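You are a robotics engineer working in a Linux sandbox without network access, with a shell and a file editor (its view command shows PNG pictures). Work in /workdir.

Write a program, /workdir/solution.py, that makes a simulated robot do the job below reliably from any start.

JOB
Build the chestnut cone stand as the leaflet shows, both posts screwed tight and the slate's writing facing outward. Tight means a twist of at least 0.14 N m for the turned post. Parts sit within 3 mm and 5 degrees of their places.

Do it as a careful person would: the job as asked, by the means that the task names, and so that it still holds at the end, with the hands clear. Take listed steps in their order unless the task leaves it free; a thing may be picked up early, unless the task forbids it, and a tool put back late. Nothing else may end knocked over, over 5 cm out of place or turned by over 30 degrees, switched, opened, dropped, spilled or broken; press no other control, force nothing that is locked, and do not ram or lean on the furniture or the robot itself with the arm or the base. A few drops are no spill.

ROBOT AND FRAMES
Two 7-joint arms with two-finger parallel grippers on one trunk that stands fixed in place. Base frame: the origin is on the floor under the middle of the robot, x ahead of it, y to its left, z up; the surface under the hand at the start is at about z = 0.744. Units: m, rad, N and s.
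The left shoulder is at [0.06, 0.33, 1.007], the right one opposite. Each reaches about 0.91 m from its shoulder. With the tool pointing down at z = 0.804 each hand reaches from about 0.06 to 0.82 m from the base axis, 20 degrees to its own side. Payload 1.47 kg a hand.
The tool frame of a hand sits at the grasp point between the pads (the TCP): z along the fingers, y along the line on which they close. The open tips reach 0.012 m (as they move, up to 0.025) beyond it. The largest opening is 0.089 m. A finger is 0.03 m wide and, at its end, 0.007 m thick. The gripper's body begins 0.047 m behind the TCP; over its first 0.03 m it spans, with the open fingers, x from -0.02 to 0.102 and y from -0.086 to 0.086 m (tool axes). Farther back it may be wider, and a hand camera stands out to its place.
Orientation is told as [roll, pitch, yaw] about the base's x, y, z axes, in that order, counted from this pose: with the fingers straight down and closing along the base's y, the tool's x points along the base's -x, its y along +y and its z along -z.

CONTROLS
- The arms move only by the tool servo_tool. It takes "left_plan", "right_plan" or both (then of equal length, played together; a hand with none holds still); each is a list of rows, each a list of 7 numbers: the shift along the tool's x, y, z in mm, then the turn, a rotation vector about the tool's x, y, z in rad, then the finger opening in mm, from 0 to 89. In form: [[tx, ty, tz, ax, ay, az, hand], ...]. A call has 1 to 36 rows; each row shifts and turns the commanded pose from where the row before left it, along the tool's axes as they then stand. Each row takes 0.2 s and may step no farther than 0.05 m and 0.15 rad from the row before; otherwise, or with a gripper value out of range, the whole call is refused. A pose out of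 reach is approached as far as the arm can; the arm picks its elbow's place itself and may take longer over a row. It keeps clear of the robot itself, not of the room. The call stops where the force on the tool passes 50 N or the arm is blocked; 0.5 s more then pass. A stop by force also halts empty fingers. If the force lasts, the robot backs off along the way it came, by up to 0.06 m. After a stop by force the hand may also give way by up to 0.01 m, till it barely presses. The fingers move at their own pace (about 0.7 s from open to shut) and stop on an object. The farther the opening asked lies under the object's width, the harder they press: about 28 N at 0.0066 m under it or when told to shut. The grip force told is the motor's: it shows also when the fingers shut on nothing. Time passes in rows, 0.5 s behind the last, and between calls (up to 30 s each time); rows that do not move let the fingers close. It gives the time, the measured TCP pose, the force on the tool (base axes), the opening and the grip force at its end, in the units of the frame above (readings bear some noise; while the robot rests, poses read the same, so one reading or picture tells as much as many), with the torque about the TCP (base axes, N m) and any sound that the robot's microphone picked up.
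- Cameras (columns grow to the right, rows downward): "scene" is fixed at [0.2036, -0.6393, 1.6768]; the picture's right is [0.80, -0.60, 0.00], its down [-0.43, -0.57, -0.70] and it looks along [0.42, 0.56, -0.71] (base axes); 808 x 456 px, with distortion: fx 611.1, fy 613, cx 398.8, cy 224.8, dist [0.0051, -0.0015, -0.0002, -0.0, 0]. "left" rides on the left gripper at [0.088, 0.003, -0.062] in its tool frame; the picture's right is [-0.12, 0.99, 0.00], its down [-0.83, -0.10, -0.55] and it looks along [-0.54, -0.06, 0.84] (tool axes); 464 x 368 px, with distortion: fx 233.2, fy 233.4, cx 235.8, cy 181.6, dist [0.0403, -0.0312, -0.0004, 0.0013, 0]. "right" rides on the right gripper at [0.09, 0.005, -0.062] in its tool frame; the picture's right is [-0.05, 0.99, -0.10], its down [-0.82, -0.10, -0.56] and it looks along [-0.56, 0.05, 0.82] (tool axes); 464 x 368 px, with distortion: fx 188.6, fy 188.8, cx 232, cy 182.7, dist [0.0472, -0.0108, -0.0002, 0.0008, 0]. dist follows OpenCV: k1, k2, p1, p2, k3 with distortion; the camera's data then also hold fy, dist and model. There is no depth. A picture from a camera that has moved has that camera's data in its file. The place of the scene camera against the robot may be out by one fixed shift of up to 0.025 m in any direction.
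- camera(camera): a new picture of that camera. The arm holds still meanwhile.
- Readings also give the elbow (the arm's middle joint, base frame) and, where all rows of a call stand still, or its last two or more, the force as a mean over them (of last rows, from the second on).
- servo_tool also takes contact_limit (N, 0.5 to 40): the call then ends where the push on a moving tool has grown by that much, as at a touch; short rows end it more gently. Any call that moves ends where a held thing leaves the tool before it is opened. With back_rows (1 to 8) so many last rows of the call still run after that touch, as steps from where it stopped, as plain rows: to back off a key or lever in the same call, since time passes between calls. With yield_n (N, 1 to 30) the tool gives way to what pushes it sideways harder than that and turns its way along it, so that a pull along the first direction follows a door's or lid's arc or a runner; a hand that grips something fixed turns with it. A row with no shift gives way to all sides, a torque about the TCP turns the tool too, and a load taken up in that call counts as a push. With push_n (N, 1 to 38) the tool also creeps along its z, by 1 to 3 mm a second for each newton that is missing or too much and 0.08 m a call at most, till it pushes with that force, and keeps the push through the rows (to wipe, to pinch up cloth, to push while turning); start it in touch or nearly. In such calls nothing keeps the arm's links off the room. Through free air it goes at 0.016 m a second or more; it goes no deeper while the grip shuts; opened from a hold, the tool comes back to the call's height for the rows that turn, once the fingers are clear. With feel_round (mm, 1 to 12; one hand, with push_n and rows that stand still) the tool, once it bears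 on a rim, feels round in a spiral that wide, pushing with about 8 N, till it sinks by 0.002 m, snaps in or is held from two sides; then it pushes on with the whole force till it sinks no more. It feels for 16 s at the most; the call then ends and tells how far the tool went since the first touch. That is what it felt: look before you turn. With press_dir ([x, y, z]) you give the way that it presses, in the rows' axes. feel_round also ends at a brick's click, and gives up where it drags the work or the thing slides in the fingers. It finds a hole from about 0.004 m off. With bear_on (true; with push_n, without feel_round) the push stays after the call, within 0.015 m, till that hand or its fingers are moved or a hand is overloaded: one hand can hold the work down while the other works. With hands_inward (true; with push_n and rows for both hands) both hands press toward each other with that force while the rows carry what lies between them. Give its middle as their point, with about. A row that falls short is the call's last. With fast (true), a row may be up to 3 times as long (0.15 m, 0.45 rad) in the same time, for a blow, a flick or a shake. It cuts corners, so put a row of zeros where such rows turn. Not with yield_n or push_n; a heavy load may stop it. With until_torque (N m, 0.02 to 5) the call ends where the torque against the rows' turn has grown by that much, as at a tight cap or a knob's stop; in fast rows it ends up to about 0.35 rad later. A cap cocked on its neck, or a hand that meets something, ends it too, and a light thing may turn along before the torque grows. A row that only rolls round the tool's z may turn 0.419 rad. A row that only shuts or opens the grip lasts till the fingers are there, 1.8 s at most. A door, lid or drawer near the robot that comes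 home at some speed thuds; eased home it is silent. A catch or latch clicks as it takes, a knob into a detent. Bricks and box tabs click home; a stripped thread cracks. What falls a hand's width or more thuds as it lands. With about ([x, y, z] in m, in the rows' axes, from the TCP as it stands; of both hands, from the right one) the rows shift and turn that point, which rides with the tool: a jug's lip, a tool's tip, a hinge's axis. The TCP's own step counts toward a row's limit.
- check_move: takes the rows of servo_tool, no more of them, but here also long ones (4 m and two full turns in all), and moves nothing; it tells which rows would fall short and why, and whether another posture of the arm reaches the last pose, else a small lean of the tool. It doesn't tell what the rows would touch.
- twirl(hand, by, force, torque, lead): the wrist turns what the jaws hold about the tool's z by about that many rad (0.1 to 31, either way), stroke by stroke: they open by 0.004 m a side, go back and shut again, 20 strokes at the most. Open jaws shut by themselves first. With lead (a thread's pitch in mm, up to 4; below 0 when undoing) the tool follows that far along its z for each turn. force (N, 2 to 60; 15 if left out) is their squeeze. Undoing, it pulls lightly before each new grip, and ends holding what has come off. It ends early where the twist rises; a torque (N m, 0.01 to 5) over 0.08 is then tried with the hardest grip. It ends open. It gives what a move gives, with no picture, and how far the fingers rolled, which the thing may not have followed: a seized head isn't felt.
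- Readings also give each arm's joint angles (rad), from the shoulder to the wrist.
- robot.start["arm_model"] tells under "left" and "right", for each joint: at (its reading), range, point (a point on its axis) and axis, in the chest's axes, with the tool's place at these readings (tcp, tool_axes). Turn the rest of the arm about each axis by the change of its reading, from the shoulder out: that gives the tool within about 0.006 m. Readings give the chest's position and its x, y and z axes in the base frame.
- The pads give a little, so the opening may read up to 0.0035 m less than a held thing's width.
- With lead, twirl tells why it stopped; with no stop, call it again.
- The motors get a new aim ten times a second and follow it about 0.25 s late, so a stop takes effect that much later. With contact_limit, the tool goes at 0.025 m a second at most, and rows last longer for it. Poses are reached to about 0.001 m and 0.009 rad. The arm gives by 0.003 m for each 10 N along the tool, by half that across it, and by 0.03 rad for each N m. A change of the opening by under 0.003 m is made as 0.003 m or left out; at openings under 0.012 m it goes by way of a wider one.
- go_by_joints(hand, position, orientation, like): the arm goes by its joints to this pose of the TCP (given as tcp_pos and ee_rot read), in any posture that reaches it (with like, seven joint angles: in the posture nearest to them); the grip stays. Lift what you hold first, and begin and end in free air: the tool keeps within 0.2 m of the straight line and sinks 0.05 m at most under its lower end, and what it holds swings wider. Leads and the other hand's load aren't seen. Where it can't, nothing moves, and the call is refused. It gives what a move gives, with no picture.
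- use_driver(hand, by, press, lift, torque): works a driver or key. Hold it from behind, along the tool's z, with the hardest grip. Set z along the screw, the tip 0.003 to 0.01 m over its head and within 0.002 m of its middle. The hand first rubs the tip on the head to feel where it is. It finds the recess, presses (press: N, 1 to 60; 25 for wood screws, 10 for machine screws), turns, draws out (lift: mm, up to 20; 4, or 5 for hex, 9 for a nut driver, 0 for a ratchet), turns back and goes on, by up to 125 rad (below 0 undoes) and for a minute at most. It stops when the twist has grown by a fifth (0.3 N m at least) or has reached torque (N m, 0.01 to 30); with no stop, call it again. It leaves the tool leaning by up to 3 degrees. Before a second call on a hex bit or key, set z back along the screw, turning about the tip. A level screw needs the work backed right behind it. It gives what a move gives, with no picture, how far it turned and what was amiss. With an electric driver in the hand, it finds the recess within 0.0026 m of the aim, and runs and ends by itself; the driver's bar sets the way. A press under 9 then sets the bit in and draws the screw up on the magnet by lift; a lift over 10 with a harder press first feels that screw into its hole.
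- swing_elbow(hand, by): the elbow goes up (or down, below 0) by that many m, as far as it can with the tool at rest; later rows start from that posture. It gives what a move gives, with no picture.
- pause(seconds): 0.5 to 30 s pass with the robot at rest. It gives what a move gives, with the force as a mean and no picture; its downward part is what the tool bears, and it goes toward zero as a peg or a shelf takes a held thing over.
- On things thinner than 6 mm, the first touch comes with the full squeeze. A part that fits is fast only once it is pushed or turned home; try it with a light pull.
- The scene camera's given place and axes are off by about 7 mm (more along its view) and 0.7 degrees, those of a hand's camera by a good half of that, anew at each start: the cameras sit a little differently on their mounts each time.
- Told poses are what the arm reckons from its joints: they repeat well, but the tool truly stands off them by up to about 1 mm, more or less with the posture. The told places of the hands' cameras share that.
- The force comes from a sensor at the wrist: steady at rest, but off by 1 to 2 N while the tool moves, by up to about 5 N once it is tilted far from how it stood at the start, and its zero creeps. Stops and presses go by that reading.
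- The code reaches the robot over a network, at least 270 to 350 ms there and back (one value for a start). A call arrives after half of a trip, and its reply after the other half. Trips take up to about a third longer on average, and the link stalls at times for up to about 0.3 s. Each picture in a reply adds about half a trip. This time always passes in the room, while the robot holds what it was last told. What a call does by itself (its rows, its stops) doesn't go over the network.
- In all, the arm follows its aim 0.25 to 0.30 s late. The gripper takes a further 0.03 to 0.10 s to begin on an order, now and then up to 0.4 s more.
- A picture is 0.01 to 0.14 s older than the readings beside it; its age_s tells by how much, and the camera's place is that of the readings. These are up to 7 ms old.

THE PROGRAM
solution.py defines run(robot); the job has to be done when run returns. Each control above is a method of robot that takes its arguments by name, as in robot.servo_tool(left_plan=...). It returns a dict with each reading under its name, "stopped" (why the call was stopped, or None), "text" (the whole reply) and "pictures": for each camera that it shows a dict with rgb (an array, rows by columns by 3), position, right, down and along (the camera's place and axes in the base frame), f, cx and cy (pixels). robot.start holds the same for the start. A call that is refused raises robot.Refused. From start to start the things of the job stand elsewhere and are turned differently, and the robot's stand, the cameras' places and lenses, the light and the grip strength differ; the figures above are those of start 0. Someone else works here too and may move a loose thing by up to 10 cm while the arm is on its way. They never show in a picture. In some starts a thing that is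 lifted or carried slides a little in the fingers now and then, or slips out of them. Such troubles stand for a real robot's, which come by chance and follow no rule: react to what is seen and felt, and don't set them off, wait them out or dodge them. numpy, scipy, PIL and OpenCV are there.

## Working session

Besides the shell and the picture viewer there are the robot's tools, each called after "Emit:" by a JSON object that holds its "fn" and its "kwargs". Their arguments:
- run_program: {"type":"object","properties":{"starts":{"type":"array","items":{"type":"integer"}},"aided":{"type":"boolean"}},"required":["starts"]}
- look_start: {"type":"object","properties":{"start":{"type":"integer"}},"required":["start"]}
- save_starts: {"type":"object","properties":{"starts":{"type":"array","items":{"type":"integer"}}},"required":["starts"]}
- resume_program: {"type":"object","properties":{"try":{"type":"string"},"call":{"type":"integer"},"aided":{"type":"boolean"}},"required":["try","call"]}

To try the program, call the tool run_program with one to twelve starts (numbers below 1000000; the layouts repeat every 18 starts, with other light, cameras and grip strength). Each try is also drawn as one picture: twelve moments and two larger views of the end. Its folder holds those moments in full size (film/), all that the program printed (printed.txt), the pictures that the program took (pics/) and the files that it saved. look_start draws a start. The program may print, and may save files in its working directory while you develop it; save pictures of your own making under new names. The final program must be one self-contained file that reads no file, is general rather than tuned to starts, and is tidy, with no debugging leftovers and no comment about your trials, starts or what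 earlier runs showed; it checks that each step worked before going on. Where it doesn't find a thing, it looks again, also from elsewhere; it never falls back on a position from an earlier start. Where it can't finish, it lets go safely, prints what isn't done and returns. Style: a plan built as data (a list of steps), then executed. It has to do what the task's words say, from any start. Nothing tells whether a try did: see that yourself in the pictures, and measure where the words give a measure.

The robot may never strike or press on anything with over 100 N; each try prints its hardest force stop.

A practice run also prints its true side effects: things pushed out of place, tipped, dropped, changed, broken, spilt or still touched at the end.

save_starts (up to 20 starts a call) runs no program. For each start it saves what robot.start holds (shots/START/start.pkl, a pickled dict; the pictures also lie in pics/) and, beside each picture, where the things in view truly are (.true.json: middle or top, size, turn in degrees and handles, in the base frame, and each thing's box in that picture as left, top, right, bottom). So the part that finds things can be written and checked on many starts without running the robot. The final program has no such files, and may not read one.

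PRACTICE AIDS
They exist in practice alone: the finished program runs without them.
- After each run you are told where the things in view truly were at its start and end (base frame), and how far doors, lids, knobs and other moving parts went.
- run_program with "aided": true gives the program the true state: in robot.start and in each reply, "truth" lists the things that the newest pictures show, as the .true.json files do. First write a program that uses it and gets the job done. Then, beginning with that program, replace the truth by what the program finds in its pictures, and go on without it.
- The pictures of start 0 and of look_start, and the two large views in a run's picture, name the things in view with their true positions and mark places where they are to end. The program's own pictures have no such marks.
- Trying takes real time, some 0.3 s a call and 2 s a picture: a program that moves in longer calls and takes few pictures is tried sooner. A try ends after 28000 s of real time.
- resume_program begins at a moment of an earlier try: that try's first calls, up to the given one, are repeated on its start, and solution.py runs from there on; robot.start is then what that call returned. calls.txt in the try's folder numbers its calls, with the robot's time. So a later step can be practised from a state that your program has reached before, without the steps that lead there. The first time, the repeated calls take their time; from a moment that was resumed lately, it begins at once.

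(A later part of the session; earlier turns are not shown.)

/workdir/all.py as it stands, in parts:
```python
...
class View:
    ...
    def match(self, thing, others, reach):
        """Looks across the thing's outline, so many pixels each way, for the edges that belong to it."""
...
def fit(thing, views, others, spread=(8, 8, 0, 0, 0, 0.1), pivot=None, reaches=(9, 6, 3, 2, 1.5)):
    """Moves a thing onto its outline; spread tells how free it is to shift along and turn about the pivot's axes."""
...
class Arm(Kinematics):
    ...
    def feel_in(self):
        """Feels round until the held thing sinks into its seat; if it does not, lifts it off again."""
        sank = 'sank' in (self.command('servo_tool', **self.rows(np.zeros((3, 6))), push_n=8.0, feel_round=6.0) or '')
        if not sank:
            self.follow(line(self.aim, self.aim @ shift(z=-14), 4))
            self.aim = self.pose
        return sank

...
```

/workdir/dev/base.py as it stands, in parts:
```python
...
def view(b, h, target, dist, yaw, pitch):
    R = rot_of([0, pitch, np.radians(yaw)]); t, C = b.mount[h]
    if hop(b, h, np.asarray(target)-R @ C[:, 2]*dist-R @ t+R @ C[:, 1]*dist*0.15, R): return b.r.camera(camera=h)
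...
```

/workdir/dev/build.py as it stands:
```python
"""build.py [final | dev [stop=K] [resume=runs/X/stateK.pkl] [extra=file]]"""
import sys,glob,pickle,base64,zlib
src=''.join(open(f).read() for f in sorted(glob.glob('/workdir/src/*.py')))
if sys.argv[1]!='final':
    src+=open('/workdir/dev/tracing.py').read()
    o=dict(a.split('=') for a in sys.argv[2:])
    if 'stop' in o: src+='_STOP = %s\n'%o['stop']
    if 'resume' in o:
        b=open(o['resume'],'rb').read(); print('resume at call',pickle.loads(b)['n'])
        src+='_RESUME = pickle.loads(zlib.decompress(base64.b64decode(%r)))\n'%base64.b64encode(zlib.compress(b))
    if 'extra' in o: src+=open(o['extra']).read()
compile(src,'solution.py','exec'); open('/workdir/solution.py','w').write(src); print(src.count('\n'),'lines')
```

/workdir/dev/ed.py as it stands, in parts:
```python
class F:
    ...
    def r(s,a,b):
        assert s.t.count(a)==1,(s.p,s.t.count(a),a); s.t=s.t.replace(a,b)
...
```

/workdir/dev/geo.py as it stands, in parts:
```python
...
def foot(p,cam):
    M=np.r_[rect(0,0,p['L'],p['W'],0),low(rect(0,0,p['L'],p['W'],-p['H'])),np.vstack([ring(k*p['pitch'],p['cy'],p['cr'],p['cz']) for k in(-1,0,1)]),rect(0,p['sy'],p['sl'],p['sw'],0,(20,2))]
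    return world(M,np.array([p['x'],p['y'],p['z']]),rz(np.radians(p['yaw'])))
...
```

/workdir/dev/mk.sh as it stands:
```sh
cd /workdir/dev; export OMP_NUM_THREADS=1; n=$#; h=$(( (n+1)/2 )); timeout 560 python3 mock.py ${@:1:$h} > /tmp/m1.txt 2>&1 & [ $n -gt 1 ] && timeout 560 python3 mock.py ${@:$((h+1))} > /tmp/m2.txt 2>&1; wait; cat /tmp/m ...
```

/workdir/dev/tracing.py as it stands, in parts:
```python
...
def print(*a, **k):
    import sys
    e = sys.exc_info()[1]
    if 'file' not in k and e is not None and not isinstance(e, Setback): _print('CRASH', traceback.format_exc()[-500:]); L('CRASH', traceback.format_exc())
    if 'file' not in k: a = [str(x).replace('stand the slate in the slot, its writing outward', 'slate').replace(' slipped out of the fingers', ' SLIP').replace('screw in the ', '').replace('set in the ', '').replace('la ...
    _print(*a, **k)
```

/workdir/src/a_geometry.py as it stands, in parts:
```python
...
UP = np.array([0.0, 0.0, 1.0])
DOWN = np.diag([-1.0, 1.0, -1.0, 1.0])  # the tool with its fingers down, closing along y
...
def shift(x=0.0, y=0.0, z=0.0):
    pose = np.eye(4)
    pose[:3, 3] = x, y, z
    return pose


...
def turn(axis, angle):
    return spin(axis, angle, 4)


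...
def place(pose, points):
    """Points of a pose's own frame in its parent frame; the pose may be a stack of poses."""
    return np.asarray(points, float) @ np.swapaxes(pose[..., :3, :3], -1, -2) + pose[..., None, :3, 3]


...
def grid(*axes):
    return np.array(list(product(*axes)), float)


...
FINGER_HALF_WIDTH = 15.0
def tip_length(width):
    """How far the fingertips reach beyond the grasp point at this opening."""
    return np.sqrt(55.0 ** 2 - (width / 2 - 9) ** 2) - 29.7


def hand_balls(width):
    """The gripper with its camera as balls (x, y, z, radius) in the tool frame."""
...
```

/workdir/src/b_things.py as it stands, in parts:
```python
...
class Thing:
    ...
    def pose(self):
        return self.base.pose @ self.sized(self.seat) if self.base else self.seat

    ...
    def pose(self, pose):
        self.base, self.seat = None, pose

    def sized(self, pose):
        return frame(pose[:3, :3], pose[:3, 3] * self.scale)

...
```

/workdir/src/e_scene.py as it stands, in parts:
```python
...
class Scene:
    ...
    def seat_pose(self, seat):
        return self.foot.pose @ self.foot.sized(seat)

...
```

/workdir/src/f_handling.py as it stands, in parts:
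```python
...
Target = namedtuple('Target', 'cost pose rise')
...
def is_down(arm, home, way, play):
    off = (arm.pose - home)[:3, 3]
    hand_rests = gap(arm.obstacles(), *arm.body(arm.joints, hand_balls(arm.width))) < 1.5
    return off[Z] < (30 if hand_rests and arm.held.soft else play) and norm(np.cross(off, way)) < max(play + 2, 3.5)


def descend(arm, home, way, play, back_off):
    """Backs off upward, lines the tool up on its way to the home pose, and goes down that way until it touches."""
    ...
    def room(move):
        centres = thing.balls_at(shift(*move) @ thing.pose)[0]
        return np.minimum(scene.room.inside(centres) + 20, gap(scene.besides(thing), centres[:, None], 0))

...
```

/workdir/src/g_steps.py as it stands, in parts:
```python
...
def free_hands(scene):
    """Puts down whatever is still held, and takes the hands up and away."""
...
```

```bash
cd /workdir && cat src/f_handling.py
```

```text
# ---------------------------------------------------------------- grasps

# pose: of the tool, in the thing's frame; opening: on the way in and out; width: in the grip; out: how it is lifted
Grasp = namedtuple('Grasp', 'cost pose opening width out')
# pose: where the thing is let go; rise: the way from there to where it comes in from
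Target = namedtuple('Target', 'cost pose rise')
Transfer = namedtuple('Transfer', 'cost arm thing grasp joints')
# tool: where the shut fingers begin; way: the shift that they make; press: how hard they bear down meanwhile (N)
Stroke = namedtuple('Stroke', 'cost arm joints tool way press', defaults=[0.0])

LIFT = 60.0
HOVER = shift(z=-75)  # from a grasp back to where the hand looks at the thing once more


def pinch(site, floor, opening, width, depths):
    """The tool pose that grips at a site (z along the fingers), as deep as the floor allows; None if too shallow."""
    corners = place(site, grid([-FINGER_HALF_WIDTH, FINGER_HALF_WIDTH], [-1, 1], [0]) * [1, (opening + width) / 4 + 5, 1])
    depth = min((corners[:, Z].min() - floor) / max(-site[Z, Z], 1e-3), depths[1])
    return site @ shift(z=depth - tip_length(width)) if depth >= depths[0] else None


def beside_axis(thing, height):
    """A frame on a round thing's axis: x along the axis, z as far upward as it can be."""
    axis = thing.pose[:3, Z]
    across = unit(np.cross(UP + [1e-3, 0, 0], axis))
    return frame(np.c_[axis, across, np.cross(axis, across)], thing.point(0, 0, height))


def sites(origin, pitches, leans=(0,)):
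    """Grip sites (pitch, lean, pose) from above a frame, with the fingers closing along its y."""
    return [(pitch, lean, origin @ turn(X, radians(lean)) @ turn(Y, radians(pitch)) @ turn(Z, flip) @ DOWN)
            for pitch, lean, flip in product(pitches, leans, (0, pi))]


def as_grasps(thing, rows, out=LIFT * UP):
    return [Grasp(cost, inv(thing.pose) @ tool, opening, width, out)
            for cost, tool, opening, width in rows if tool is not None]


def post_side_grasps(post):
    width, rows = 24 * post.scale, []
    floor = post.centre[Z] - width / 2 + 1.5
    for height, room in product((52, 66), (22, 9)):
        for pitch, lean, site in sites(beside_axis(post, height), range(-60, 61, 10), (0, -12, 12, -21, 21)):
            cost = abs(pitch - 35) / 40 + abs(lean) / 8 + (height > 60) * 0.2 + (room < 20) * 0.5
            least = 4 - FINGER_HALF_WIDTH * np.tan(radians(abs(pitch))) * 0.7
            rows.append((cost, pinch(site, floor, width + room, width, (least, 18)), width + room, width))
    return as_grasps(post, rows)


def post_top_grasps(post):
    width = 24 * post.scale
    grip = post.pose @ shift(z=85 * post.scale - 14)
    return as_grasps(post, [(0, grip @ turn(Z, yaw) @ DOWN, width + 26, width) for yaw in circle(12)])


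def cone_grasps(cone):
    rows, lying = [], cone.pose[Z, Z] < 0.7
    leans = (0, -10, 10, -20, 20, -28, 28, -35, 35) if lying else range(-180, 180, 20)
    for height in (140, 130, 116, 100):
        for pitch, lean, site in sites(beside_axis(cone, height), (-45, -30, -20, -10, 0, 10, 20, 35, 55), leans):
            width = 2 * cone.radius(height + FINGER_HALF_WIDTH / np.cos(radians(pitch)) / cone.scale) * cone.scale
            cost = (140 - height) / 40 + abs(pitch - 15) / 40 + lying * abs(lean) / 20
            opening = width + (7 if lying and abs(lean) > 25 else 10)
            rows.append((cost, pinch(site, cone.pose[Z, 3] - 1, opening, width, (4, 16)), opening, width))
    return as_grasps(cone, rows, LIFT * UP if lying else 130 * cone.scale * cone.pose[:3, Z])


def rail_web_grasps(rail):
    """The fingertips' lower corners in two of the big holes: enough to slide the rail, though not to carry it."""
    rows, dip = [], 12 * rail.scale - 2.5
    for x, pitch in product((-40, 40), radians(range(-44, 45, 8))):
        steep, flat = dip * np.tan(abs(pitch)), dip / np.tan(abs(pitch))
        chord = min(steep + flat, 2 * FINGER_HALF_WIDTH / np.cos(pitch))
        width = 80 * rail.scale - np.sqrt((45.4 * rail.scale) ** 2 - chord ** 2)
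        corner = frame(rail.pose[:3, :3], rail.point(x, 0, 12)) @ turn(Z, pi / 2) @ shift(z=-dip)
        tip = corner @ shift(np.sign(pitch) * (chord / 2 - steep)) @ turn(Y, pitch) @ shift(-np.sign(pitch) * FINGER_HALF_WIDTH)
        rows += [(4 * abs(pitch), tip @ shift(z=tip_length(width)) @ turn(Z, flip) @ DOWN, width + 16, width) for flip in (0, pi)]
    return as_grasps(rail, rows, 0 * UP)


def rail_grasps(rail, places=range(-60, 61, 20)):
    """Grips across the rail's width."""
    rows, width = [], 58 * rail.scale
    for x in places:
        floor = rail.point(x, 0, 0)[Z] + 1.5
        for pitch, _, site in sites(frame(rail.pose[:3, :3], rail.point(x, 0, 12)), range(-32, 33, 8)):
            rows.append((abs(pitch) / 25 + abs(x) / 35, pinch(site, floor, width, width, (-4, 12)), width + 16, width))
    return as_grasps(rail, rows)


def rail_sliding_grasps(rail):
    return rail_web_grasps(rail) + rail_grasps(rail, (-145, -120, -95, 95, 120, 145))


def slate_grasps(slate):
    """Grips over the upper edge. Far from the shoulder the slate is drawn out of its holder leaning."""
    grasps, width = [], 7 * slate.scale
    for x, lean in product((0, -40, 40), (0, -6, 6, -12, 12, -18, 18, -24, 24)):
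        leaning = turn(X, radians(lean))
        for pitch, _, site in sites(shift(x * slate.scale, 0, 60 * slate.scale), (0, -15, 15, -30, 30)):
            tool = pinch(site, 60 * slate.scale - 26 - abs(pitch) / 8, width, width, (0, 30))
            cost = abs(pitch) / 30 + abs(lean) / 6 + 0.2 * (x == 0)
            grasps.append(Grasp(cost, leaning @ tool, 30 + 1.7 * abs(lean), width, LIFT * (slate.pose @ leaning)[:3, Z]))
    return grasps


def slate_edge_grasps(slate):
    """Grips across a slate that lies on a face, near one of its ends."""
    rows, width = [], 60 * slate.scale
    axes = slate.pose[:3, :3] @ spin(X, -np.sign(slate.pose[Z, Y]) * pi / 2)
    floor = place(slate.pose, slate.scale * grid([-65, 65], [-3.5, 3.5], [0, 60]))[:, Z].min() + 1
    for x in (-42, 42):
        for pitch, _, site in sites(frame(axes, slate.point(x, 0, 30)), range(-32, 33, 8)):
            least = -1 - FINGER_HALF_WIDTH * np.tan(radians(abs(pitch)))
            rows.append((abs(pitch) / 10, pinch(site, floor, width, width, (least, 3)), width + 16, width))
    return as_grasps(slate, rows)


def hold_of(thing, grasp):
    """The thing's pose in the tool frame once it is gripped; a slate takes on the lean of the fingers."""
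    if isinstance(thing, Slate) and grasp.width < 20:
        out = grasp.out @ thing.pose[:3, :3]
        return inv(grasp.pose) @ turn(X, np.arctan2(-out[Y], out[Z]))
    return inv(grasp.pose)


# ---------------------------------------------------------------- planning a transfer

def cheapest(options, price, limit=150, enough=8):
    """The best result of price(*option), whose first item is a cost that is never under the option's own."""
    results = []
    for option in islice(sorted((o for o in options if o[0] < np.inf), key=lambda o: o[0]), limit):
        if len(results) == enough or any(option[0] > result[0] - 0.1 for result in results):
            break
        if result := price(*option):
            results.append(result)
    return min(results, key=lambda result: result[0], default=None)


def crowding(arm, thing, pose, tools, opening):
    """A cost for how near the hand comes at these tool poses to other things; endless if it would touch one."""
    balls = hand_balls(opening)
    centres, radii = place(tools, balls[:, :3]), balls[:, 3]
    own = thing.distance(place(thing.pose @ inv(pose), centres)) - radii
    room = gap(arm.scene.besides(thing), centres, radii).min()
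    if min(room, own.min(), gap([arm.scene.room], centres, radii).min()) < 1:
        return np.inf
    return max(10 - room, 0) ** 2 / 40


def plan_placing(arm, thing, hold, opening, start, targets):
    """The best target with its cost, the poses that carry a thing to above it and the postures from there on."""
    def price(cost, target, joints):
        tool = target.pose @ inv(hold)
        above = shift(*target.rise) @ tool
        inward = np.concatenate([line(above, tool, 10), line(tool, tool @ BACK, 10)])
        cost += crowding(arm, thing, target.pose, inward[-7:], opening)
        balls = hand_balls(opening)
        if cost == np.inf or gap(obstacles, place(inward, balls[:, :3]), balls[:, 3]).min() < 1:
            return None
        path = arm.servo_path(joints, line(tool, above, 30))
        if path is None or arm.clearance(joints, balls, obstacles) < 1:
            return None
        carriage = arm.carriage(start, path[-1], arm.tool_balls(opening, (thing, hold)), obstacles, inward[::2])
        return carriage and (cost + max(awkwardness(carriage[1]).max() - awkwardness(joints), 0), target, *carriage)
    obstacles, options = arm.scene.besides(thing), []
    for target in targets:
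        effort, joints = arm.posture(target.pose @ inv(hold), start)
        options.append((target.cost + effort, target, joints))
    return cheapest(options, price)


def plan_picking(arm, thing, grasp, joints):
    """The extra cost of a grasp and the postures before it and after lifting, or None if it cannot be made."""
    tool = thing.pose @ grasp.pose
    cost = crowding(arm, thing, thing.pose, line(tool @ HOVER, tool, 8), grasp.opening)
    if cost == np.inf or arm.clearance(joints, hand_balls(grasp.opening), arm.obstacles()) < 1:
        return None
    paths = [arm.servo_path(joints, line(tool, end, 40)) for end in (tool @ HOVER, shift(*grasp.out) @ tool)]
    return None if any(path is None for path in paths) else (cost, paths[0][-1], paths[1][-1])


def reachable(arms, things, grasps_of):
    """Options (cost, arm, thing, grasp, posture) for all the grasps that an arm can reach."""
    options = []
    for thing in filterfalse(arms[0].scene.is_elusive, things):
        for grasp, arm in product(grasps_of(thing), arms):
            effort, joints = arm.posture(thing.pose @ grasp.pose, arm.joints)
            if joints is not None:
                options.append((grasp.cost + effort, arm, thing, grasp, joints))
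    return options


def plan_transfer(arms, things, grasps_of, targets):
    """The best way to take one of the things so that it can be put at one of the targets, or None."""
    def price(cost, arm, thing, grasp, joints):
        picking = plan_picking(arm, thing, grasp, joints)
        placing = picking and plan_placing(
            arm, thing, hold_of(thing, grasp), release_opening(thing, grasp.width), picking[2], targets)
        return placing and Transfer(cost + picking[0] + max(placing[0] - 1, 0), arm, thing, grasp, picking[1])
    return cheapest(reachable(arms, things, grasps_of), price, 400)


def release_opening(thing, width):
    return width + {Post: 20, Rail: 12, Cone: 8, Slate: 6}[type(thing)]


# ---------------------------------------------------------------- taking and putting

def grasp_firmly(arm, thing, width):
    """Shuts the fingers on a thing; on a soft one step by step, until they press with about 10 N."""
    if thing.soft:
        arm.grip(width + 1)
        while arm.squeeze < 7.5 and arm.opening > width - 16:
            arm.grip(arm.opening - (max((10 - arm.squeeze) / 2.2, 3) if arm.squeeze > 1 else 3.5))
    else:
        arm.grip(width - 16)
    if arm.squeeze < 4 or arm.width < 2 or not -12 < arm.width - width < 5:
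        arm.scene.misses.append(thing.centre)
        raise Setback(f'the fingers did not close on the {thing.name}')


def reach_for(scene, plan):
    """Puts the open fingers round a thing as plan() says, after a last look from close by; gives the transfer."""
    for _ in range(3):
        transfer = plan()
        if not transfer:
            return None
        _, arm, thing, grasp, joints = transfer
        arm.other.park()
        arm.grip(min(arm.opening, grasp.opening))
        arm.go(joints)
        arm.grip(grasp.opening)
        if scene.confirm(thing, [arm.look()]) < 5:
            break
    tool = thing.pose @ grasp.pose
    arm.move(tool @ shift(z=-55))
    if arm.touch(tool, force=5, step=4) and apart(arm.pose, tool)[0] > 4:
        scene.misses.append(thing.centre)
        raise Setback(f'the fingers met something on their way to the {thing.name}')
    return transfer


def take(scene, plan):
    """Takes a thing as plan() says; gives the arm that holds it, or None if there is no plan."""
    if not (transfer := reach_for(scene, plan)):
        return None
    _, arm, thing, grasp, _ = transfer
    tool = thing.pose @ grasp.pose
    grasp_firmly(arm, thing, grasp.width)
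    drift = (inv(tool) @ arm.pose)[:3, 3] * [1, 0, 1]
    arm.held, arm.hold = thing, shift(*-drift) @ hold_of(thing, grasp)
    thing.pose = source = arm.pose @ arm.hold
    thing.askew = False
    scene.handled.add(type(thing))
    if arm.other.held:
        arm.way_back, source = [], shift(z=scene.room.table - source[Z, 3]) @ source
        let_go(arm.other)
    arm.source = Target(0, source, grasp.out)
    arm.move(shift(*grasp.out) @ tool, step=8)
    return arm


def check_hold(scene, arm, views):
    """Sees how the thing lies in the fingers now: it may have slid, most likely downward, or swung between the pads.

    Tells whether it was seen, as far as it is in view.
    """
    thing, tool = arm.held, arm.pose
    thing.pose = known = tool @ arm.hold
    share, count = agreement(thing, views, scene.things)
    pads = tool @ turn(Y, np.arctan2(tool[Z, X], tool[Z, Z]))  # between the pads, with z upward
    slips = grid(range(-28, 29, 4), [0], range(-30, 21, 2), [0], 0.1 * np.sinh(np.linspace(-2, 2, 13)), [0])
    doubt = np.sqrt(abs(slips)) @ [3, 0, 0.5, 0, 22, 0] + 0.1 * np.maximum(slips[:, Z], 0)
    for swing in (0, 0.55, -0.55, 1.1, -1.1) if count > 10 else ():
        swung = turn(Y, swing) @ inv(pads) @ known
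        thing.pose, poses = pads @ swung, pads @ nudge(slips) @ swung
        best = np.argmax(support(thing, poses, views) - doubt * (0.2 if swing else 1))
        thing.pose = poses[best]
        spread = thing.play_in_hand + np.array([2, 0, 1, 0, 0.03, 0]) * (2 if swing else slips[best] != 0)
        after, _ = fit(thing, views, scene.things, spread, pads, (5, 3, 2))
        if after > max(share - 0.03, 0.45):
            arm.hold, share = inv(tool) @ thing.pose, after
        if share > 0.35:
            break
    thing.pose = tool @ arm.hold
    return share > (0.15 if isinstance(thing, Slate) else 0.25) or count < 25


def bring(arm, targets):
    """Carries the held thing slowly to above the best of the targets, and gives that target."""
    arm.other.park()
    placing = plan_placing(arm, arm.held, arm.hold, release_opening(arm.held, arm.width), arm.joints, targets)
    if not placing:
        raise Setback(f'there is no way to bring the {arm.held.name} to its place')
    _, target, poses, onward = placing
    poses, onward = arm.low_road(slowly([arm.aim, *poses]), onward)
    arm.sweep(poses)
    arm.held.pose, arm.claim = arm.pose @ arm.hold, onward[::-3]
    return target


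def present(scene, arm, targets):
    """Brings the held thing to above one of the targets, anew if it has swung in the fingers on the way.

    Gives that target, the arms that watch, and their pictures if these show the thing.
    """
    for _ in range(3):
        hold, target = arm.hold, bring(arm, targets)
        sides = [arm.pose[:3, Y], -arm.pose[:3, Y]] + [arm.pose[:3, Z]] * isinstance(arm.held, Cone)
        watcher = scene.face(arm.held, sides, 0.95, lower=0.7 * target.rise[Z])
        lookers = [arm, watcher] if watcher else [arm]
        views = [looker.look() for looker in lookers]
        seen = check_hold(scene, arm, views)
        if apart(hold, arm.hold)[1] < 0.15:
            break
    return target, lookers, views if seen else []


def is_down(arm, home, way, play):
    off = (arm.pose - home)[:3, 3]
    hand_rests = gap(arm.obstacles(), *arm.body(arm.joints, hand_balls(arm.width))) < 1.5
    return off[Z] < (30 if hand_rests and arm.held.soft else play) and norm(np.cross(off, way)) < max(play + 2, 3.5)


def descend(arm, home, way, play, back_off):
    """Backs off upward, lines the tool up on its way to the home pose, and goes down that way until it touches."""
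    raised = shift(z=back_off) @ arm.aim
    above = shift(*(raised - home)[Z, 3] * way) @ home
    arm.sweep(np.concatenate([line(arm.aim, raised, 4), line(raised, above, 5, 0.05)]))
    arm.touch(shift(*-(play + 2.5) * way) @ home, arm.held.press, step=3 if back_off else 4)
    return is_down(arm, home, way, play)


def set_in(scene, arm, targets, play, feel=False):
    """Lowers the held thing into its place on the stand; gives the arms that see it there.

    Where it is held up too early, it looks and aims anew, and then tries a little to either side.
    """
    target, lookers, views = present(scene, arm, targets)
    if not views:
        raise Setback(f'the {arm.held.name} is not seen where the fingers should hold it')
    on_foot, way = inv(scene.foot.pose) @ target.pose, unit(target.rise)
    for attempt, aside in enumerate((0, 0, 1.6, -1.6, 0)):
        if attempt:
            views = [looker.look() for looker in lookers]
            check_hold(scene, arm, views)
        scene.confirm(scene.foot, views)
        home, slack = scene.foot.pose @ shift(aside) @ on_foot @ inv(arm.hold), play * (1 + attempt // 4)
        if is_down(arm, home, way, slack) or descend(arm, home, way, slack, 7 * bool(attempt)) or feel and arm.feel_in():
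            return lookers
    arm.move(shift(*target.rise) @ home, step=8)
    raise Setback(f'the {arm.held.name} does not go down into its place')


def let_go(arm):
    thing = arm.held
    thing.pose, arm.held = arm.pose @ arm.hold, None
    arm.grip(release_opening(thing, arm.width + 2))
    arm.withdraw()
    return thing


def put_down(scene, arm, targets):
    """Leaves the held thing at one of the targets."""
    target = present(scene, arm, targets)[0]
    for back_off in (0, 7, 7):
        if descend(arm, target.pose @ inv(arm.hold), unit(target.rise), 12, back_off):
            break
    thing = let_go(arm)
    thing.pose = shift(z=(target.pose - thing.pose)[Z, 3]) @ thing.pose


def table_targets(thing, rest, spots, wish):
    """Three of the spots near a wish as targets in a rest pose; a lying thing best has its lower end away from the robot."""
    chosen = []
    for spot in sorted(spots, key=lambda spot: norm(spot[:2] - wish)):
        if len(chosen) < 3 and all(norm(spot - other) > 70 for other in chosen):
            chosen.append(spot)
    return [Target(0.2 * rank + (1 + np.cos(yaw)) * rest[X, Z], shift(*spot) @ turn(Z, yaw) @ thing.sized(rest), 45 * UP)
            for rank, spot in enumerate(chosen) for yaw in circle(12)]


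# ---------------------------------------------------------------- shifting what cannot be gripped

def plan_stroke(scene, thing, tools, way, cost):
    """The stroke from the first of these tool poses that lets a hand go this way with shut fingers, or None."""
    for tool, arm in product(tools, scene.arms):
        joints = arm.posture(tool, arm.joints)[1]
        if joints is not None and crowding(arm, thing, thing.pose, line(tool @ BACK, tool, 8), 0) < np.inf:
            poses = np.concatenate([line(tool, way @ tool, 3), line(way @ tool, way @ tool @ BACK, 10)])
            before, after = arm.servo_path(joints, line(tool, tool @ BACK, 20)), arm.servo_path(joints, poses)
            if before is not None and after is not None:
                if arm.clearance(after, hand_balls(0), arm.obstacles(thing)).min() > 1:
                    return Stroke(cost, arm, before[-1], tool, way)
    return None


def begin_stroke(scene, thing, stroke, play):
    """Brings the shut fingers to within the play of where a stroke begins, after a last look from close by."""
    arm, tool = stroke.arm, stroke.tool
    arm.other.park()
    arm.grip(0)
    arm.go(stroke.joints)
    if scene.confirm(thing, [arm.look()]) > 4 or arm.touch(tool) and apart(arm.pose, tool)[0] > play:
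        raise Setback(f'the fingers did not get to the {thing.name}')


def shoving_places(thing, heading):
    """Yields where fingertips can move a thing along the heading's y, behind it or on it, and how hard they press."""
    for aside in (0, -40, 40):
        section = grid([aside], range(-180, 181), np.arange(-5, 50, 0.5))
        _, along, height = section[thing.distance(place(heading, section)) <= 0].T
        if len(along):
            yield heading @ shift(aside, along.min() - 16, height[along < along.min() + 15].max() - 4), 0.0
            top = height[abs(along) < 2].max(initial=-99)
            if height[along < 0].max(initial=0) < top + 5:  # the fingertips would slide down a slope
                yield heading @ shift(aside, -9, top + 4) @ turn(Z, pi / 2), 5.0


def plan_shove(scene, thing):
    """The stroke that takes a thing farthest from its neighbours and has not been tried in vain, or None."""
    def room(move):
        centres = thing.balls_at(shift(*move) @ thing.pose)[0]
        return np.minimum(scene.room.inside(centres) + 20, gap(scene.besides(thing), centres[:, None], 0))

    def price(cost, heading, move):
        for start, press in shoving_places(thing, heading):
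            tilts = sorted(sites(start, range(-48, 49, 16), range(-45, 46, 15)), key=lambda site: np.hypot(*site[:2]))
            on_corner = [site @ shift(FINGER_HALF_WIDTH * np.sign(site[Z, X].round(2))) for *_, site in tilts]
            tools = [pinch(site, start[Z, 3], 0, 0, (-30, 30)) for site in on_corner]
            if stroke := plan_stroke(scene, thing, tools, shift(*move), cost):
                return stroke._replace(press=press)
        return None
    options = []
    for heading in shift(*thing.centre) @ turn(Z, circle(16)):
        move = 45 * heading[:3, Y]
        tried = sum(norm(origin - thing.centre) < 15 and norm(old - move) < 25 for origin, old in scene.shoves)
        if min(room(share * move).min() for share in (0.3, 0.6, 1)) > min(room(0 * move).min() - 1, 30):
            strain = move[X] / 15 + max(scene.least_stretch(shift(*move) @ heading) - 740, 0) / 2
            options.append((60 * tried + strain - np.sqrt(50 * np.maximum(room(move), 0)).mean(), heading, move))
    return cheapest(options, price)


def shove(scene, things):
    """Moves one of these things clear of its neighbours with the fingertips, and looks where it has got to."""
    strokes = ((thing, plan_shove(scene, thing)) for thing in things if not thing.base)
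    thing, stroke = next((pair for pair in strokes if pair[1]), (things[0], None))
    if not stroke:
        raise Setback(f'no {thing.name} can be gripped')
    arm = stroke.arm
    scene.shoves.append((thing.centre, stroke.way[:3, 3]))
    begin_stroke(scene, thing, stroke, play=25)
    if stroke.press:
        poses = np.concatenate([[arm.aim] * 5, line(arm.aim, stroke.way @ arm.aim, 1.5)])
        arm.follow(poses, push_n=stroke.press, press_dir=(-arm.aim[Z, :3]).tolist())
    else:
        arm.touch(stroke.way @ arm.aim, force=8)
    arm.aim = arm.pose
    arm.withdraw()
    scene.clear_hands()
    scene.forget(thing)
    scene.relearn()


def make_handy(scene, kind, grasps_of):
    """Moves a part that cannot be brought to its place in one go to where it can be gripped better."""
    things = sorted(next_parts(scene, kind), key=lambda thing: -thing.centre[X])
    for thing in things:
        targets = table_targets(thing, kind.rests[0], scene.free_spots(110, thing), (540, 0))
        if arm := take(scene, lambda: plan_transfer(scene.arms, [thing], grasps_of, targets)):
            return put_down(scene, arm, targets)
    return shove(scene, things)


def next_parts(scene, kind):
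    """The loose parts of a kind; those that lie in the way on the foot come first."""
    if not scene.loose(kind):
        raise Setback(f'no {kind.name} was found')
    return [thing for thing in scene.loose(kind) if scene.foot.distance(thing.centre) < 25] or scene.loose(kind)
```

```bash
cd /workdir && sed -n 158,166p src/c_vision.py; echo ......; cat src/e_scene.py; cat dev/ed.py
```

```text
    count = len(spread)
    numbers = np.zeros(count + 3 + 3 * len(views))
    identity = np.eye(len(numbers))
    for reach in reaches:
        matches = [(view, thing, m) for view, thing in product(views, things) if (m := view.match(thing, others, reach))]
        miss, step = misfit(numbers), 0 * numbers
        slopes = np.array([misfit(numbers + 1e-3 * row) - miss for row in identity]) * 1e3
        for _ in range(5):
            weighted = slopes / (0.25 + ((miss + step @ slopes) / reach) ** 2) / (1 + slack)
......


# ---------------------------------------------------------------- knowing where things are

class Scene:
    """The arms, the room and the things, and the ways to look at them."""

    def __init__(self, robot):
        link = Link(robot)
        self.arms = [Arm('left', 1, link, self), Arm('right', -1, link, self)]
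        self.room, self.foot, self.things = Room(), Foot(1.0), []
        self.handled = set()  # the kinds of things that have been taken up
        self.shoves = []  # from where and which way things have been shoved
        self.misses = []  # where the fingers have failed to get hold of a thing
        self.looked_over = False

    def all(self, kind):
        return [thing for thing in self.things if isinstance(thing, kind)]

    def besides(self, thing):
        return [other for other in self.things if other is not thing]

    def forget(self, thing):
        """Strikes a part off the known things, together with what stands in it."""
        if thing is not self.foot:
            self.things = [other for other in self.things if thing not in (other, other.base)]

    def loose(self, kind):
        return [thing for thing in self.all(kind) if thing.base is not self.foot]

    def fitted(self, kind):
        return [thing for thing in self.all(kind) if thing.base is self.foot]

    def is_elusive(self, thing):
        return thing.askew and sum(norm(miss - thing.centre) < 10 for miss in self.misses) > 1

    def free_seats(self, kind):
        return [seat for seat in kind.seats if not any(thing.seat is seat for thing in self.fitted(kind))]

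    def seat_pose(self, seat):
        return self.foot.pose @ self.foot.sized(seat)

    def least_stretch(self, pose):
        return min(arm.stretch(pose) for arm in self.arms)

    def part_arms(self):
        for arm in self.arms:
            while arm.way_back:
                arm.go_straight(arm.way_back.pop())

    def clear_hands(self):
        with suppress(Setback):
            self.arms[0].park()
        for arm in self.arms[::-1]:
            arm.park()

    def viewpoints(self, arm, target, distance, directions, rolls):
        """Postures that show the target from these directions (cost, azimuth, slant), the cheapest first."""
        found = []
        for (cost, azimuth, slant), roll in product(directions, rolls):
            eye = shift(*target) @ turn(Z, azimuth) @ turn(Y, slant) @ turn(Z, roll - azimuth) @ shift(z=distance)
            effort, joints = arm.posture(eye @ DOWN @ inv(arm.camera.gaze), arm.joints)
            if joints is not None:
                found.append((cost + effort, joints))
        room = arm.clearance(np.reshape([joints for _, joints in found], (-1, 7)), hand_balls(OPEN), arm.obstacles())
        return sorted((option for option, free in zip(found, room) if free > 25), key=lambda option: option[0])

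    def take_up(self, options):
        """Sends a hand to the first of the viewpoints (arm, posture) that it can get to; gives that arm or None."""
        for arm, joints in options:
            with suppress(Setback):
                arm.other.park()
                arm.go(joints)
                arm.grip(OPEN)
                return arm
        return None

    def face(self, thing, sides, slant, distance=230, lower=0):
        """Points a free hand's camera at a thing, from as near to one of the sides and the slant as it gets."""
        target = thing.centre - lower * UP
        wishes = unit(np.array(sides) * [1, 1, 0]) * np.sin(slant) + UP * np.cos(slant)
        angles = np.vstack([[0, 0], grid(circle(12), [0.3, 0.55, 0.8, 1.05])])
        rays = (spin(Z, angles[:, 0]) @ spin(Y, angles[:, 1]))[:, :, Z]
        costs, options = 4 * cdist(rays, wishes).min(1), []
        for arm in (arm for arm in self.arms if not arm.held):
            sight = target + rays[:, None] * np.arange(70, distance, 20)[:, None]
            blocked = gap(arm.obstacles(thing, thing.base), sight, 0) < 0
            directions = np.c_[costs + 3 * blocked, angles][costs < 5]
            for extra in (0, 70):
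                found = self.viewpoints(arm, target, distance + extra, directions, circle(8))
                options += [(cost + extra / 100, arm, joints) for cost, joints in found[:6:2]]
        return self.take_up(option[1:] for option in sorted(options, key=lambda option: option[0])[:4])

    def inspect(self, thing, side, slant):
        if not (arm := self.face(thing, [side], slant)):
            raise Setback(f'no hand can get a view of the {thing.name}')
        return arm.look()

    def survey(self, spots=((490, 280), (780, 280))):
        """Pictures of the whole table from above; each hand takes the spots on its own side."""
        views = []
        for arm, (x, y) in product(self.arms, spots):
            target = (x, np.copysign(y, arm.shoulder[Y]), self.room.table)
            options = self.viewpoints(arm, target, 410, [(0, 0, 0), (3, pi, 0.3)], [-pi / 2, pi / 2])
            if self.take_up((arm, joints) for _, joints in options):
                views.append(arm.look())
        return views

    def tour(self, arm, target, count=5):
        """Pictures of a point from poses that differ as much as the arm's reach allows."""
        options = self.viewpoints(arm, target, 280, grid([0], circle(8), [0.35, 0.7]), circle(8))
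        joints = np.reshape([option[1] for option in options], (-1, 7))
        joints = joints[arm.tool(joints)[:, Z, 3] > self.room.table + 125]
        poses, novelty, chosen = arm.tool(joints), np.full(len(joints), 9.0), []
        for _ in range(min(count, len(joints))):
            best = np.argmax(novelty - awkwardness(joints))
            distance, angle = apart(poses[best], poses)
            novelty = np.minimum(novelty, angle + distance / 300)
            chosen.append(joints[best])
        chosen.sort(key=lambda posture: posture[6])
        return [arm.look() for posture in chosen if self.take_up([(arm, posture)])]

    def find_foot(self, views):
        """Finds the foot, and from it the kit's scale, the table's height and the cameras' seats."""
        self.room.front, self.room.back = table_extent(views, self.room.table)
        found = [(score, scale, pose) for scale in (0.94, 1.0, 1.06)
                 for score, pose in guesses(Foot(scale), np.eye(4), self.room.table, views, [], self.room)]
        for _, self.foot.scale, self.foot.pose in sorted(found, key=lambda guess: -guess[0]):
            if self.calibrate(views):
                return True
        return False

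    def calibrate(self, views):
        calibrate(self.foot, views, self.things)
        if agreement(self.foot, views, self.things)[0] < 0.78:
            for arm in self.arms:
                arm.camera.correction = np.eye(4)
            return False
        self.room.table = self.foot.pose[Z, 3]
        self.room.front, self.room.back = table_extent(views, self.room.table)
        self.things = [self.foot]
        return True

    def is_borne(self, thing):
        """Whether a thing could stay as it lies: flat on the table, or else on or against another thing."""
        centre = thing.centre
        if centre[Z] < self.room.table or self.room.inside(centre) < -30 or self.foot.distance(centre) < 0:
            return False
        flat = any(np.allclose((shift(z=self.room.table) @ thing.sized(rest))[Z], thing.pose[Z]) for rest in thing.rests)
        return flat or gap(self.things, *thing.balls_at(thing.pose)) < 6

    def sightings(self, thing, views):
        """Yields (merit, pose, askew) for a thing: flat on the table or the foot, then at a seat or leaning."""
        def merit(score, share):
            return score + share if share > 0.5 and self.is_borne(thing) else 0
        starts = [(0.8, self.seat_pose(seat)) for seat in self.free_seats(type(thing))]
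        for level, rest in product((self.room.table, self.foot.centre[Z]), thing.rests):
            found = []
            for score, thing.pose in guesses(thing, rest, level, views, self.things, self.room):
                if score > 0.35:
                    starts.append((score - 0.12, thing.pose))
                    worth = merit(score, fit(thing, views, self.things)[0])
                    overlaps = gap(self.things, thing.balls_at(shift(z=6) @ thing.pose)[0], 0) < 1
                    found.append((min(worth, LIKELY) if overlaps else worth, thing.pose, False))
            yield from found
            if any(sighting[0] > SURE for sighting in found):
                return
        if isinstance(thing, Slate):
            poses = [pose for _, pose in starts] + [holder.pose @ Holder.groove for holder in self.all(Holder)]
            starts = [(0.74, pose) for pose in poses + [darkest_pose(thing, pose, views) for pose in poses]]
        for score, thing.pose in starts if thing.seats else []:
            yield merit(score, fit(thing, views, self.things, (8, 8, 8, 0.15, 0.15, 0.1))[0]), thing.pose, True

    def spot(self, thing, views):
        """Gives a thing the likeliest of its sightings, and tells the merit of that."""
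        sightings = self.sightings(thing, views)
        merit, thing.pose, thing.askew = max(sightings, key=lambda sighting: sighting[0], default=(0, None, False))
        return merit

    def find(self, kind, views):
        """Looks for one more thing of this kind, in doubt also from close by; tells whether it is there."""
        thing = kind(self.foot.scale)
        merit = self.spot(thing, views)
        if 1 < merit < SURE:
            self.things.append(thing)
            close = [arm.look() for way in (1, -1) if (arm := self.face(thing, [(0, way, 0)], 0.4, 300))]
            self.forget(thing)
            merit = self.spot(thing, views + close)
        if merit >= LIKELY:
            self.things.append(thing)
        return merit >= LIKELY

    def find_missing(self, views):
        """Looks for whatever of the kit is not known; tells whether all of it is known now."""
        for kind, count in KIT.items():
            if kind is Slate and self.all(Holder) and not self.all(Slate) and Slate not in self.handled:
                slate = Slate(self.foot.scale)
                slate.base, slate.seat = self.all(Holder)[0], Holder.groove
                if agreement(slate, views, self.things, 2.5)[0] > 0.35:
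                    self.things.append(slate)
            while len(self.all(kind)) < count and self.find(kind, views):
                pass
        return all(len(self.all(kind)) == count for kind, count in KIT.items())

    def learn(self):
        """Finds everything for the first time."""
        for arm in self.arms:
            arm.park()
        self.things = []
        views = self.survey()
        if not self.find_foot(views):
            views += self.survey(SECOND_LOOK)
            if not self.find_foot(views):
                raise Setback('the foot was not found')
        self.find_missing(views)
        close = [view for arm in self.arms[::-1] for view in self.tour(arm, self.foot.centre)]
        if not self.calibrate(views + close):
            self.things = []
            raise Setback('the pictures of the foot do not agree')
        self.complete(views)

    def complete(self, views):
        if not self.find_missing(views):
            self.find_missing(views + self.survey(SECOND_LOOK))

    def relearn(self):
        """Looks over the table again, and finds anew whatever is not where it was."""
        views = self.survey()
        if fit(self.foot, views, self.things)[0] < 0.6:
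            self.foot.pose = next(guesses(self.foot, np.eye(4), self.room.table, views, [], self.room))[1]
            fit(self.foot, views, self.things)
        for thing in self.things[1:]:
            share, count = agreement(thing, views, self.things, 2.5)
            if count > 20 and share < (0.3 if thing.base else 0.6):
                self.forget(thing)
        self.complete(views)

    def confirm(self, thing, views):
        """Refits a thing in close pictures, checks that its neighbours are in place, and tells how far it was off."""
        thing = thing.base or thing
        before = thing.pose
        share, count = fit(thing, views, self.things, (3, 3, 3, 0.05, 0.05, 0.03) if thing.askew else (3, 3, 0, 0, 0, 0.03))
        if count < 20 or share < 0.6:
            thing.pose = before
        if count >= 20 and share < (0.35 if thing is self.foot else 0.6):
            self.forget(thing)
            raise Setback(f'the {thing.name} is not where it was')
        for other in self.things[1:]:
            if not other.base and all(other is not arm.held for arm in self.arms):
                share, count = agreement(other, views, self.things, 5)
                if count > 35 and share < 0.3 and norm(other.centre - thing.centre) < 200:
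                    raise Setback(f'the {other.name} is not where it was')
        distance, angle = apart(before, thing.pose)
        return distance + 60 * angle

    def free_spots(self, radius, thing):
        """Places on the table that leave a thing so much room."""
        spots = grid(np.arange(460, 721, 20), np.arange(-500, 501, 20), [self.room.table])
        room = np.minimum(gap(self.besides(thing), spots[:, None], 0), self.room.inside(spots, overhang=-40))
        return spots[room > radius]


KIT = {Rail: 1, Holder: 1, Slate: 1, Cone: 3, Post: 2}  # besides the foot, in the order of looking for them
LIKELY, SURE = 1.3, 1.75  # merits of a sighting
SECOND_LOOK = ((480, 60), (720, 60), (600, 480))
class F:
    def __init__(s,n):
        import glob; s.p=glob.glob(f'/workdir/src/{n}_*.py')[0] if len(n)==1 else n; s.t=open(s.p).read()
    def __enter__(s): return s
    def __exit__(s,e,*a):
        if not e: open(s.p,'w').write(s.t)
    def r(s,a,b):
        assert s.t.count(a)==1,(s.p,s.t.count(a),a); s.t=s.t.replace(a,b)
    def between(s,a,b,new):
        i=s.t.index(a); j=s.t.index(b,i+1) if b else len(s.t); s.t=s.t[:i]+new+s.t[j:]
```

```bash
cd /workdir && rm -rf bak/v7 && cp -r src bak/v7 && cd dev && cat > /tmp/e.py <<'EOF'
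from ed import F
with F('c') as f:
    f.r("""        matches = [(view, thing, m) for view, thing in product(views, things) if (m := view.match(thing, others, reach))]
""","""        matches = [(view, thing, match) for view, thing in product(views, things)
                   if (match := view.match(thing, others, reach))]
""")
with F('e') as f:
    f.r("""        flat = any(np.allclose((shift(z=self.room.table) @ thing.sized(rest))[Z], thing.pose[Z]) for rest in thing.rests)
""","""        rests = [shift(z=self.room.table) @ thing.sized(rest) for rest in thing.rests]
        flat = any(np.allclose(rest[Z], thing.pose[Z]) for rest in rests)
""")
    f.r("""        before = thing.pose
        share, count = fit(thing, views, self.things, (3, 3, 3, 0.05, 0.05, 0.03) if thing.askew else (3, 3, 0, 0, 0, 0.03))
""","""        before, spread = thing.pose, (3, 3, 3, 0.05, 0.05, 0.03) if thing.askew else (3, 3, 0, 0, 0, 0.03)
        share, count = fit(thing, views, self.things, spread)
""")
with F('f') as f:
    f.r("""    corners = place(site, grid([-FINGER_HALF_WIDTH, FINGER_HALF_WIDTH], [-1, 1], [0]) * [1, (opening + width) / 4 + 5, 1])
""","""    corners = place(site, grid([-1, 1], [-1, 1], [0]) * [FINGER_HALF_WIDTH, (opening + width) / 4 + 5, 0])
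""")
    f.r("""        tip = corner @ shift(np.sign(pitch) * (chord / 2 - steep)) @ turn(Y, pitch) @ shift(-np.sign(pitch) * FINGER_HALF_WIDTH)
        rows += [(4 * abs(pitch), tip @ shift(z=tip_length(width)) @ turn(Z, flip) @ DOWN, width + 16, width) for flip in (0, pi)]
""","""        corner = corner @ shift(np.sign(pitch) * (chord / 2 - steep)) @ turn(Y, pitch)
        tool = corner @ shift(-np.sign(pitch) * FINGER_HALF_WIDTH, 0, tip_length(width))
        rows += [(4 * abs(pitch), tool @ turn(Z, flip) @ DOWN, width + 16, width) for flip in (0, pi)]
""")
    f.r("""        if is_down(arm, home, way, slack) or descend(arm, home, way, slack, 7 * bool(attempt)) or feel and arm.feel_in():
""","""        down = is_down(arm, home, way, slack) or descend(arm, home, way, slack, 7 * bool(attempt))
        if down or feel and arm.feel_in():
""")
    f.r('''    """Three of the spots near a wish as targets in a rest pose; a lying thing best has its lower end away from the robot."""
''','''    """Three of the spots near a wish as targets in a rest pose; a lying thing best has its lower end farthest off."""
''')
    f.r("""    return [Target(0.2 * rank + (1 + np.cos(yaw)) * rest[X, Z], shift(*spot) @ turn(Z, yaw) @ thing.sized(rest), 45 * UP)
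""","""    rest = thing.sized(rest)
    return [Target(0.2 * rank + (1 + np.cos(yaw)) * rest[X, Z], shift(*spot) @ turn(Z, yaw) @ rest, 45 * UP)
""")
with F('g') as f:
    f.r("""    targets = [Target(drop / 12, scene.seat_pose(cup) @ shift(z=drop) @ turn(Z, yaw), (135 * scene.foot.scale - drop) * UP)
""","""    home, rise = scene.seat_pose(cup), 135 * scene.foot.scale
    targets = [Target(drop / 12, home @ shift(z=drop) @ turn(Z, yaw), (rise - drop) * UP)
""")
    f.r("""    tops = scene.seat_pose(shift(0, -38, 70)) @ turn(X, radians(range(12, 27, 2))) @ shift(0, *-tips[1:]) @ inv(arm.hold)
    balls = hand_balls(13)
""","""    leans = scene.seat_pose(shift(0, -38, 70)) @ turn(X, radians(range(12, 27, 2)))
    tops, balls = leans @ shift(0, *-tips[1:]) @ inv(arm.hold), hand_balls(13)
""")
    f.r("""            with suppress(Setback):
                free_hands(scene)
            print('Not""","""            with suppress(Setback, robot.Refused):
                free_hands(scene)
            print('Not""")
EOF
PYTHONPATH=. python3 /tmp/e.py; cd ..; grep -n "def sized" -A6 src/b_things.py; grep -n "Refused" src/*.py; awk 'length>120' src/*.py | wc -l; python3 dev/build.py dev
```

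```text
94:    def sized(self, pose):
95-        return frame(pose[:3, :3], pose[:3, 3] * self.scale)
96-
97-    def point(self, x, y, z):
98-        return place(self.pose, [np.array([x, y, z]) * self.scale])[0]
99-
100-    @property
src/d_arm.py:33:        except self.robot.Refused as refusal:
src/g_steps.py:454:            with suppress(Setback, robot.Refused):
1
2422 lines
```

```bash
cd /workdir && bash dev/mk.sh 0 1 2 3 4 5 6 7 8 9 10 11 12 13 14 15 16 17 | cut -c1-70; grep -c FAIL /tmp/m[12].txt
```

```text
0 cpu 26 clock 741 pull 0 R:po(t30 g65) h110 >t60 c19 R:po(t0 g75) h14
1 cpu 16 clock 700 pull 0 L:po(t40 g64) h109 >t50 c11 L:po(t0 g64) h13
2 cpu 22 clock 716 pull 50 R:po(t30 g65) h128 >t59 c14 L:po(t0 g75) h1
3 cpu 14 clock 700 pull 0 R:po(t30 g59) h122 >t60 c15 R:po(t0 g65) h13
4 cpu 26 clock 775 pull 65 R:po(t30 g60) h123 >t60 c7 L:po(t0 g66) h13
5 cpu 29 clock 796 pull 25 R:po(t30 g60) h123 >t59 c14 L:po(t0 g67) h1
6 cpu 20 clock 696 pull 0 R:po(t30 g62) h107 {NOWATCH} >t60 c13 R:po(t
7 cpu 27 clock 717 pull 0 R:po(t30 g62) h107 >t59 c13 L:po(t0 g70) h13
8 cpu 19 clock 671 pull 0 R:po(t40 g67) h126 >t50 c14 R:po(t0 g70) h13
9 cpu 25 clock 748 pull 0 R:po(t40 g68) h130 >t49 c14 L:po(t0 g72) h14
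10 cpu 18 clock 739 pull 60 R:po(t30 g66) h128 >t59 c15 L:po(t0 g77) h
11 cpu 28 clock 758 pull 10 R:po(t40 g69) h114 >t49 c43 R:po(t0 g74) h
12 cpu 15 clock 716 pull 0 R:po(t30 g65) h110 >t60 c37 L:po(t0 g75) h1
13 cpu 29 clock 759 pull 25 R:po(t20 g55) h100 >t69 c39 L:po(t0 g65) h
14 cpu 15 clock 719 pull 65 R:po(t40 g70) h115 >t50 c52 R:po(t0 g76) h
15 cpu 25 clock 699 pull 30 R:po(t30 g61) h124 >t60 c18 L:po(t0 g68) h
16 cpu 34 clock 735 pull 0 R:po(t40 g68) h129 >t50 c34 L:po(t0 g73) h1
17 cpu 30 clock 740 pull 15 R:po(t40 g66) h111 >t50 c57 R:po(t0 g68) h
/tmp/m1.txt:0
/tmp/m2.txt:0
```

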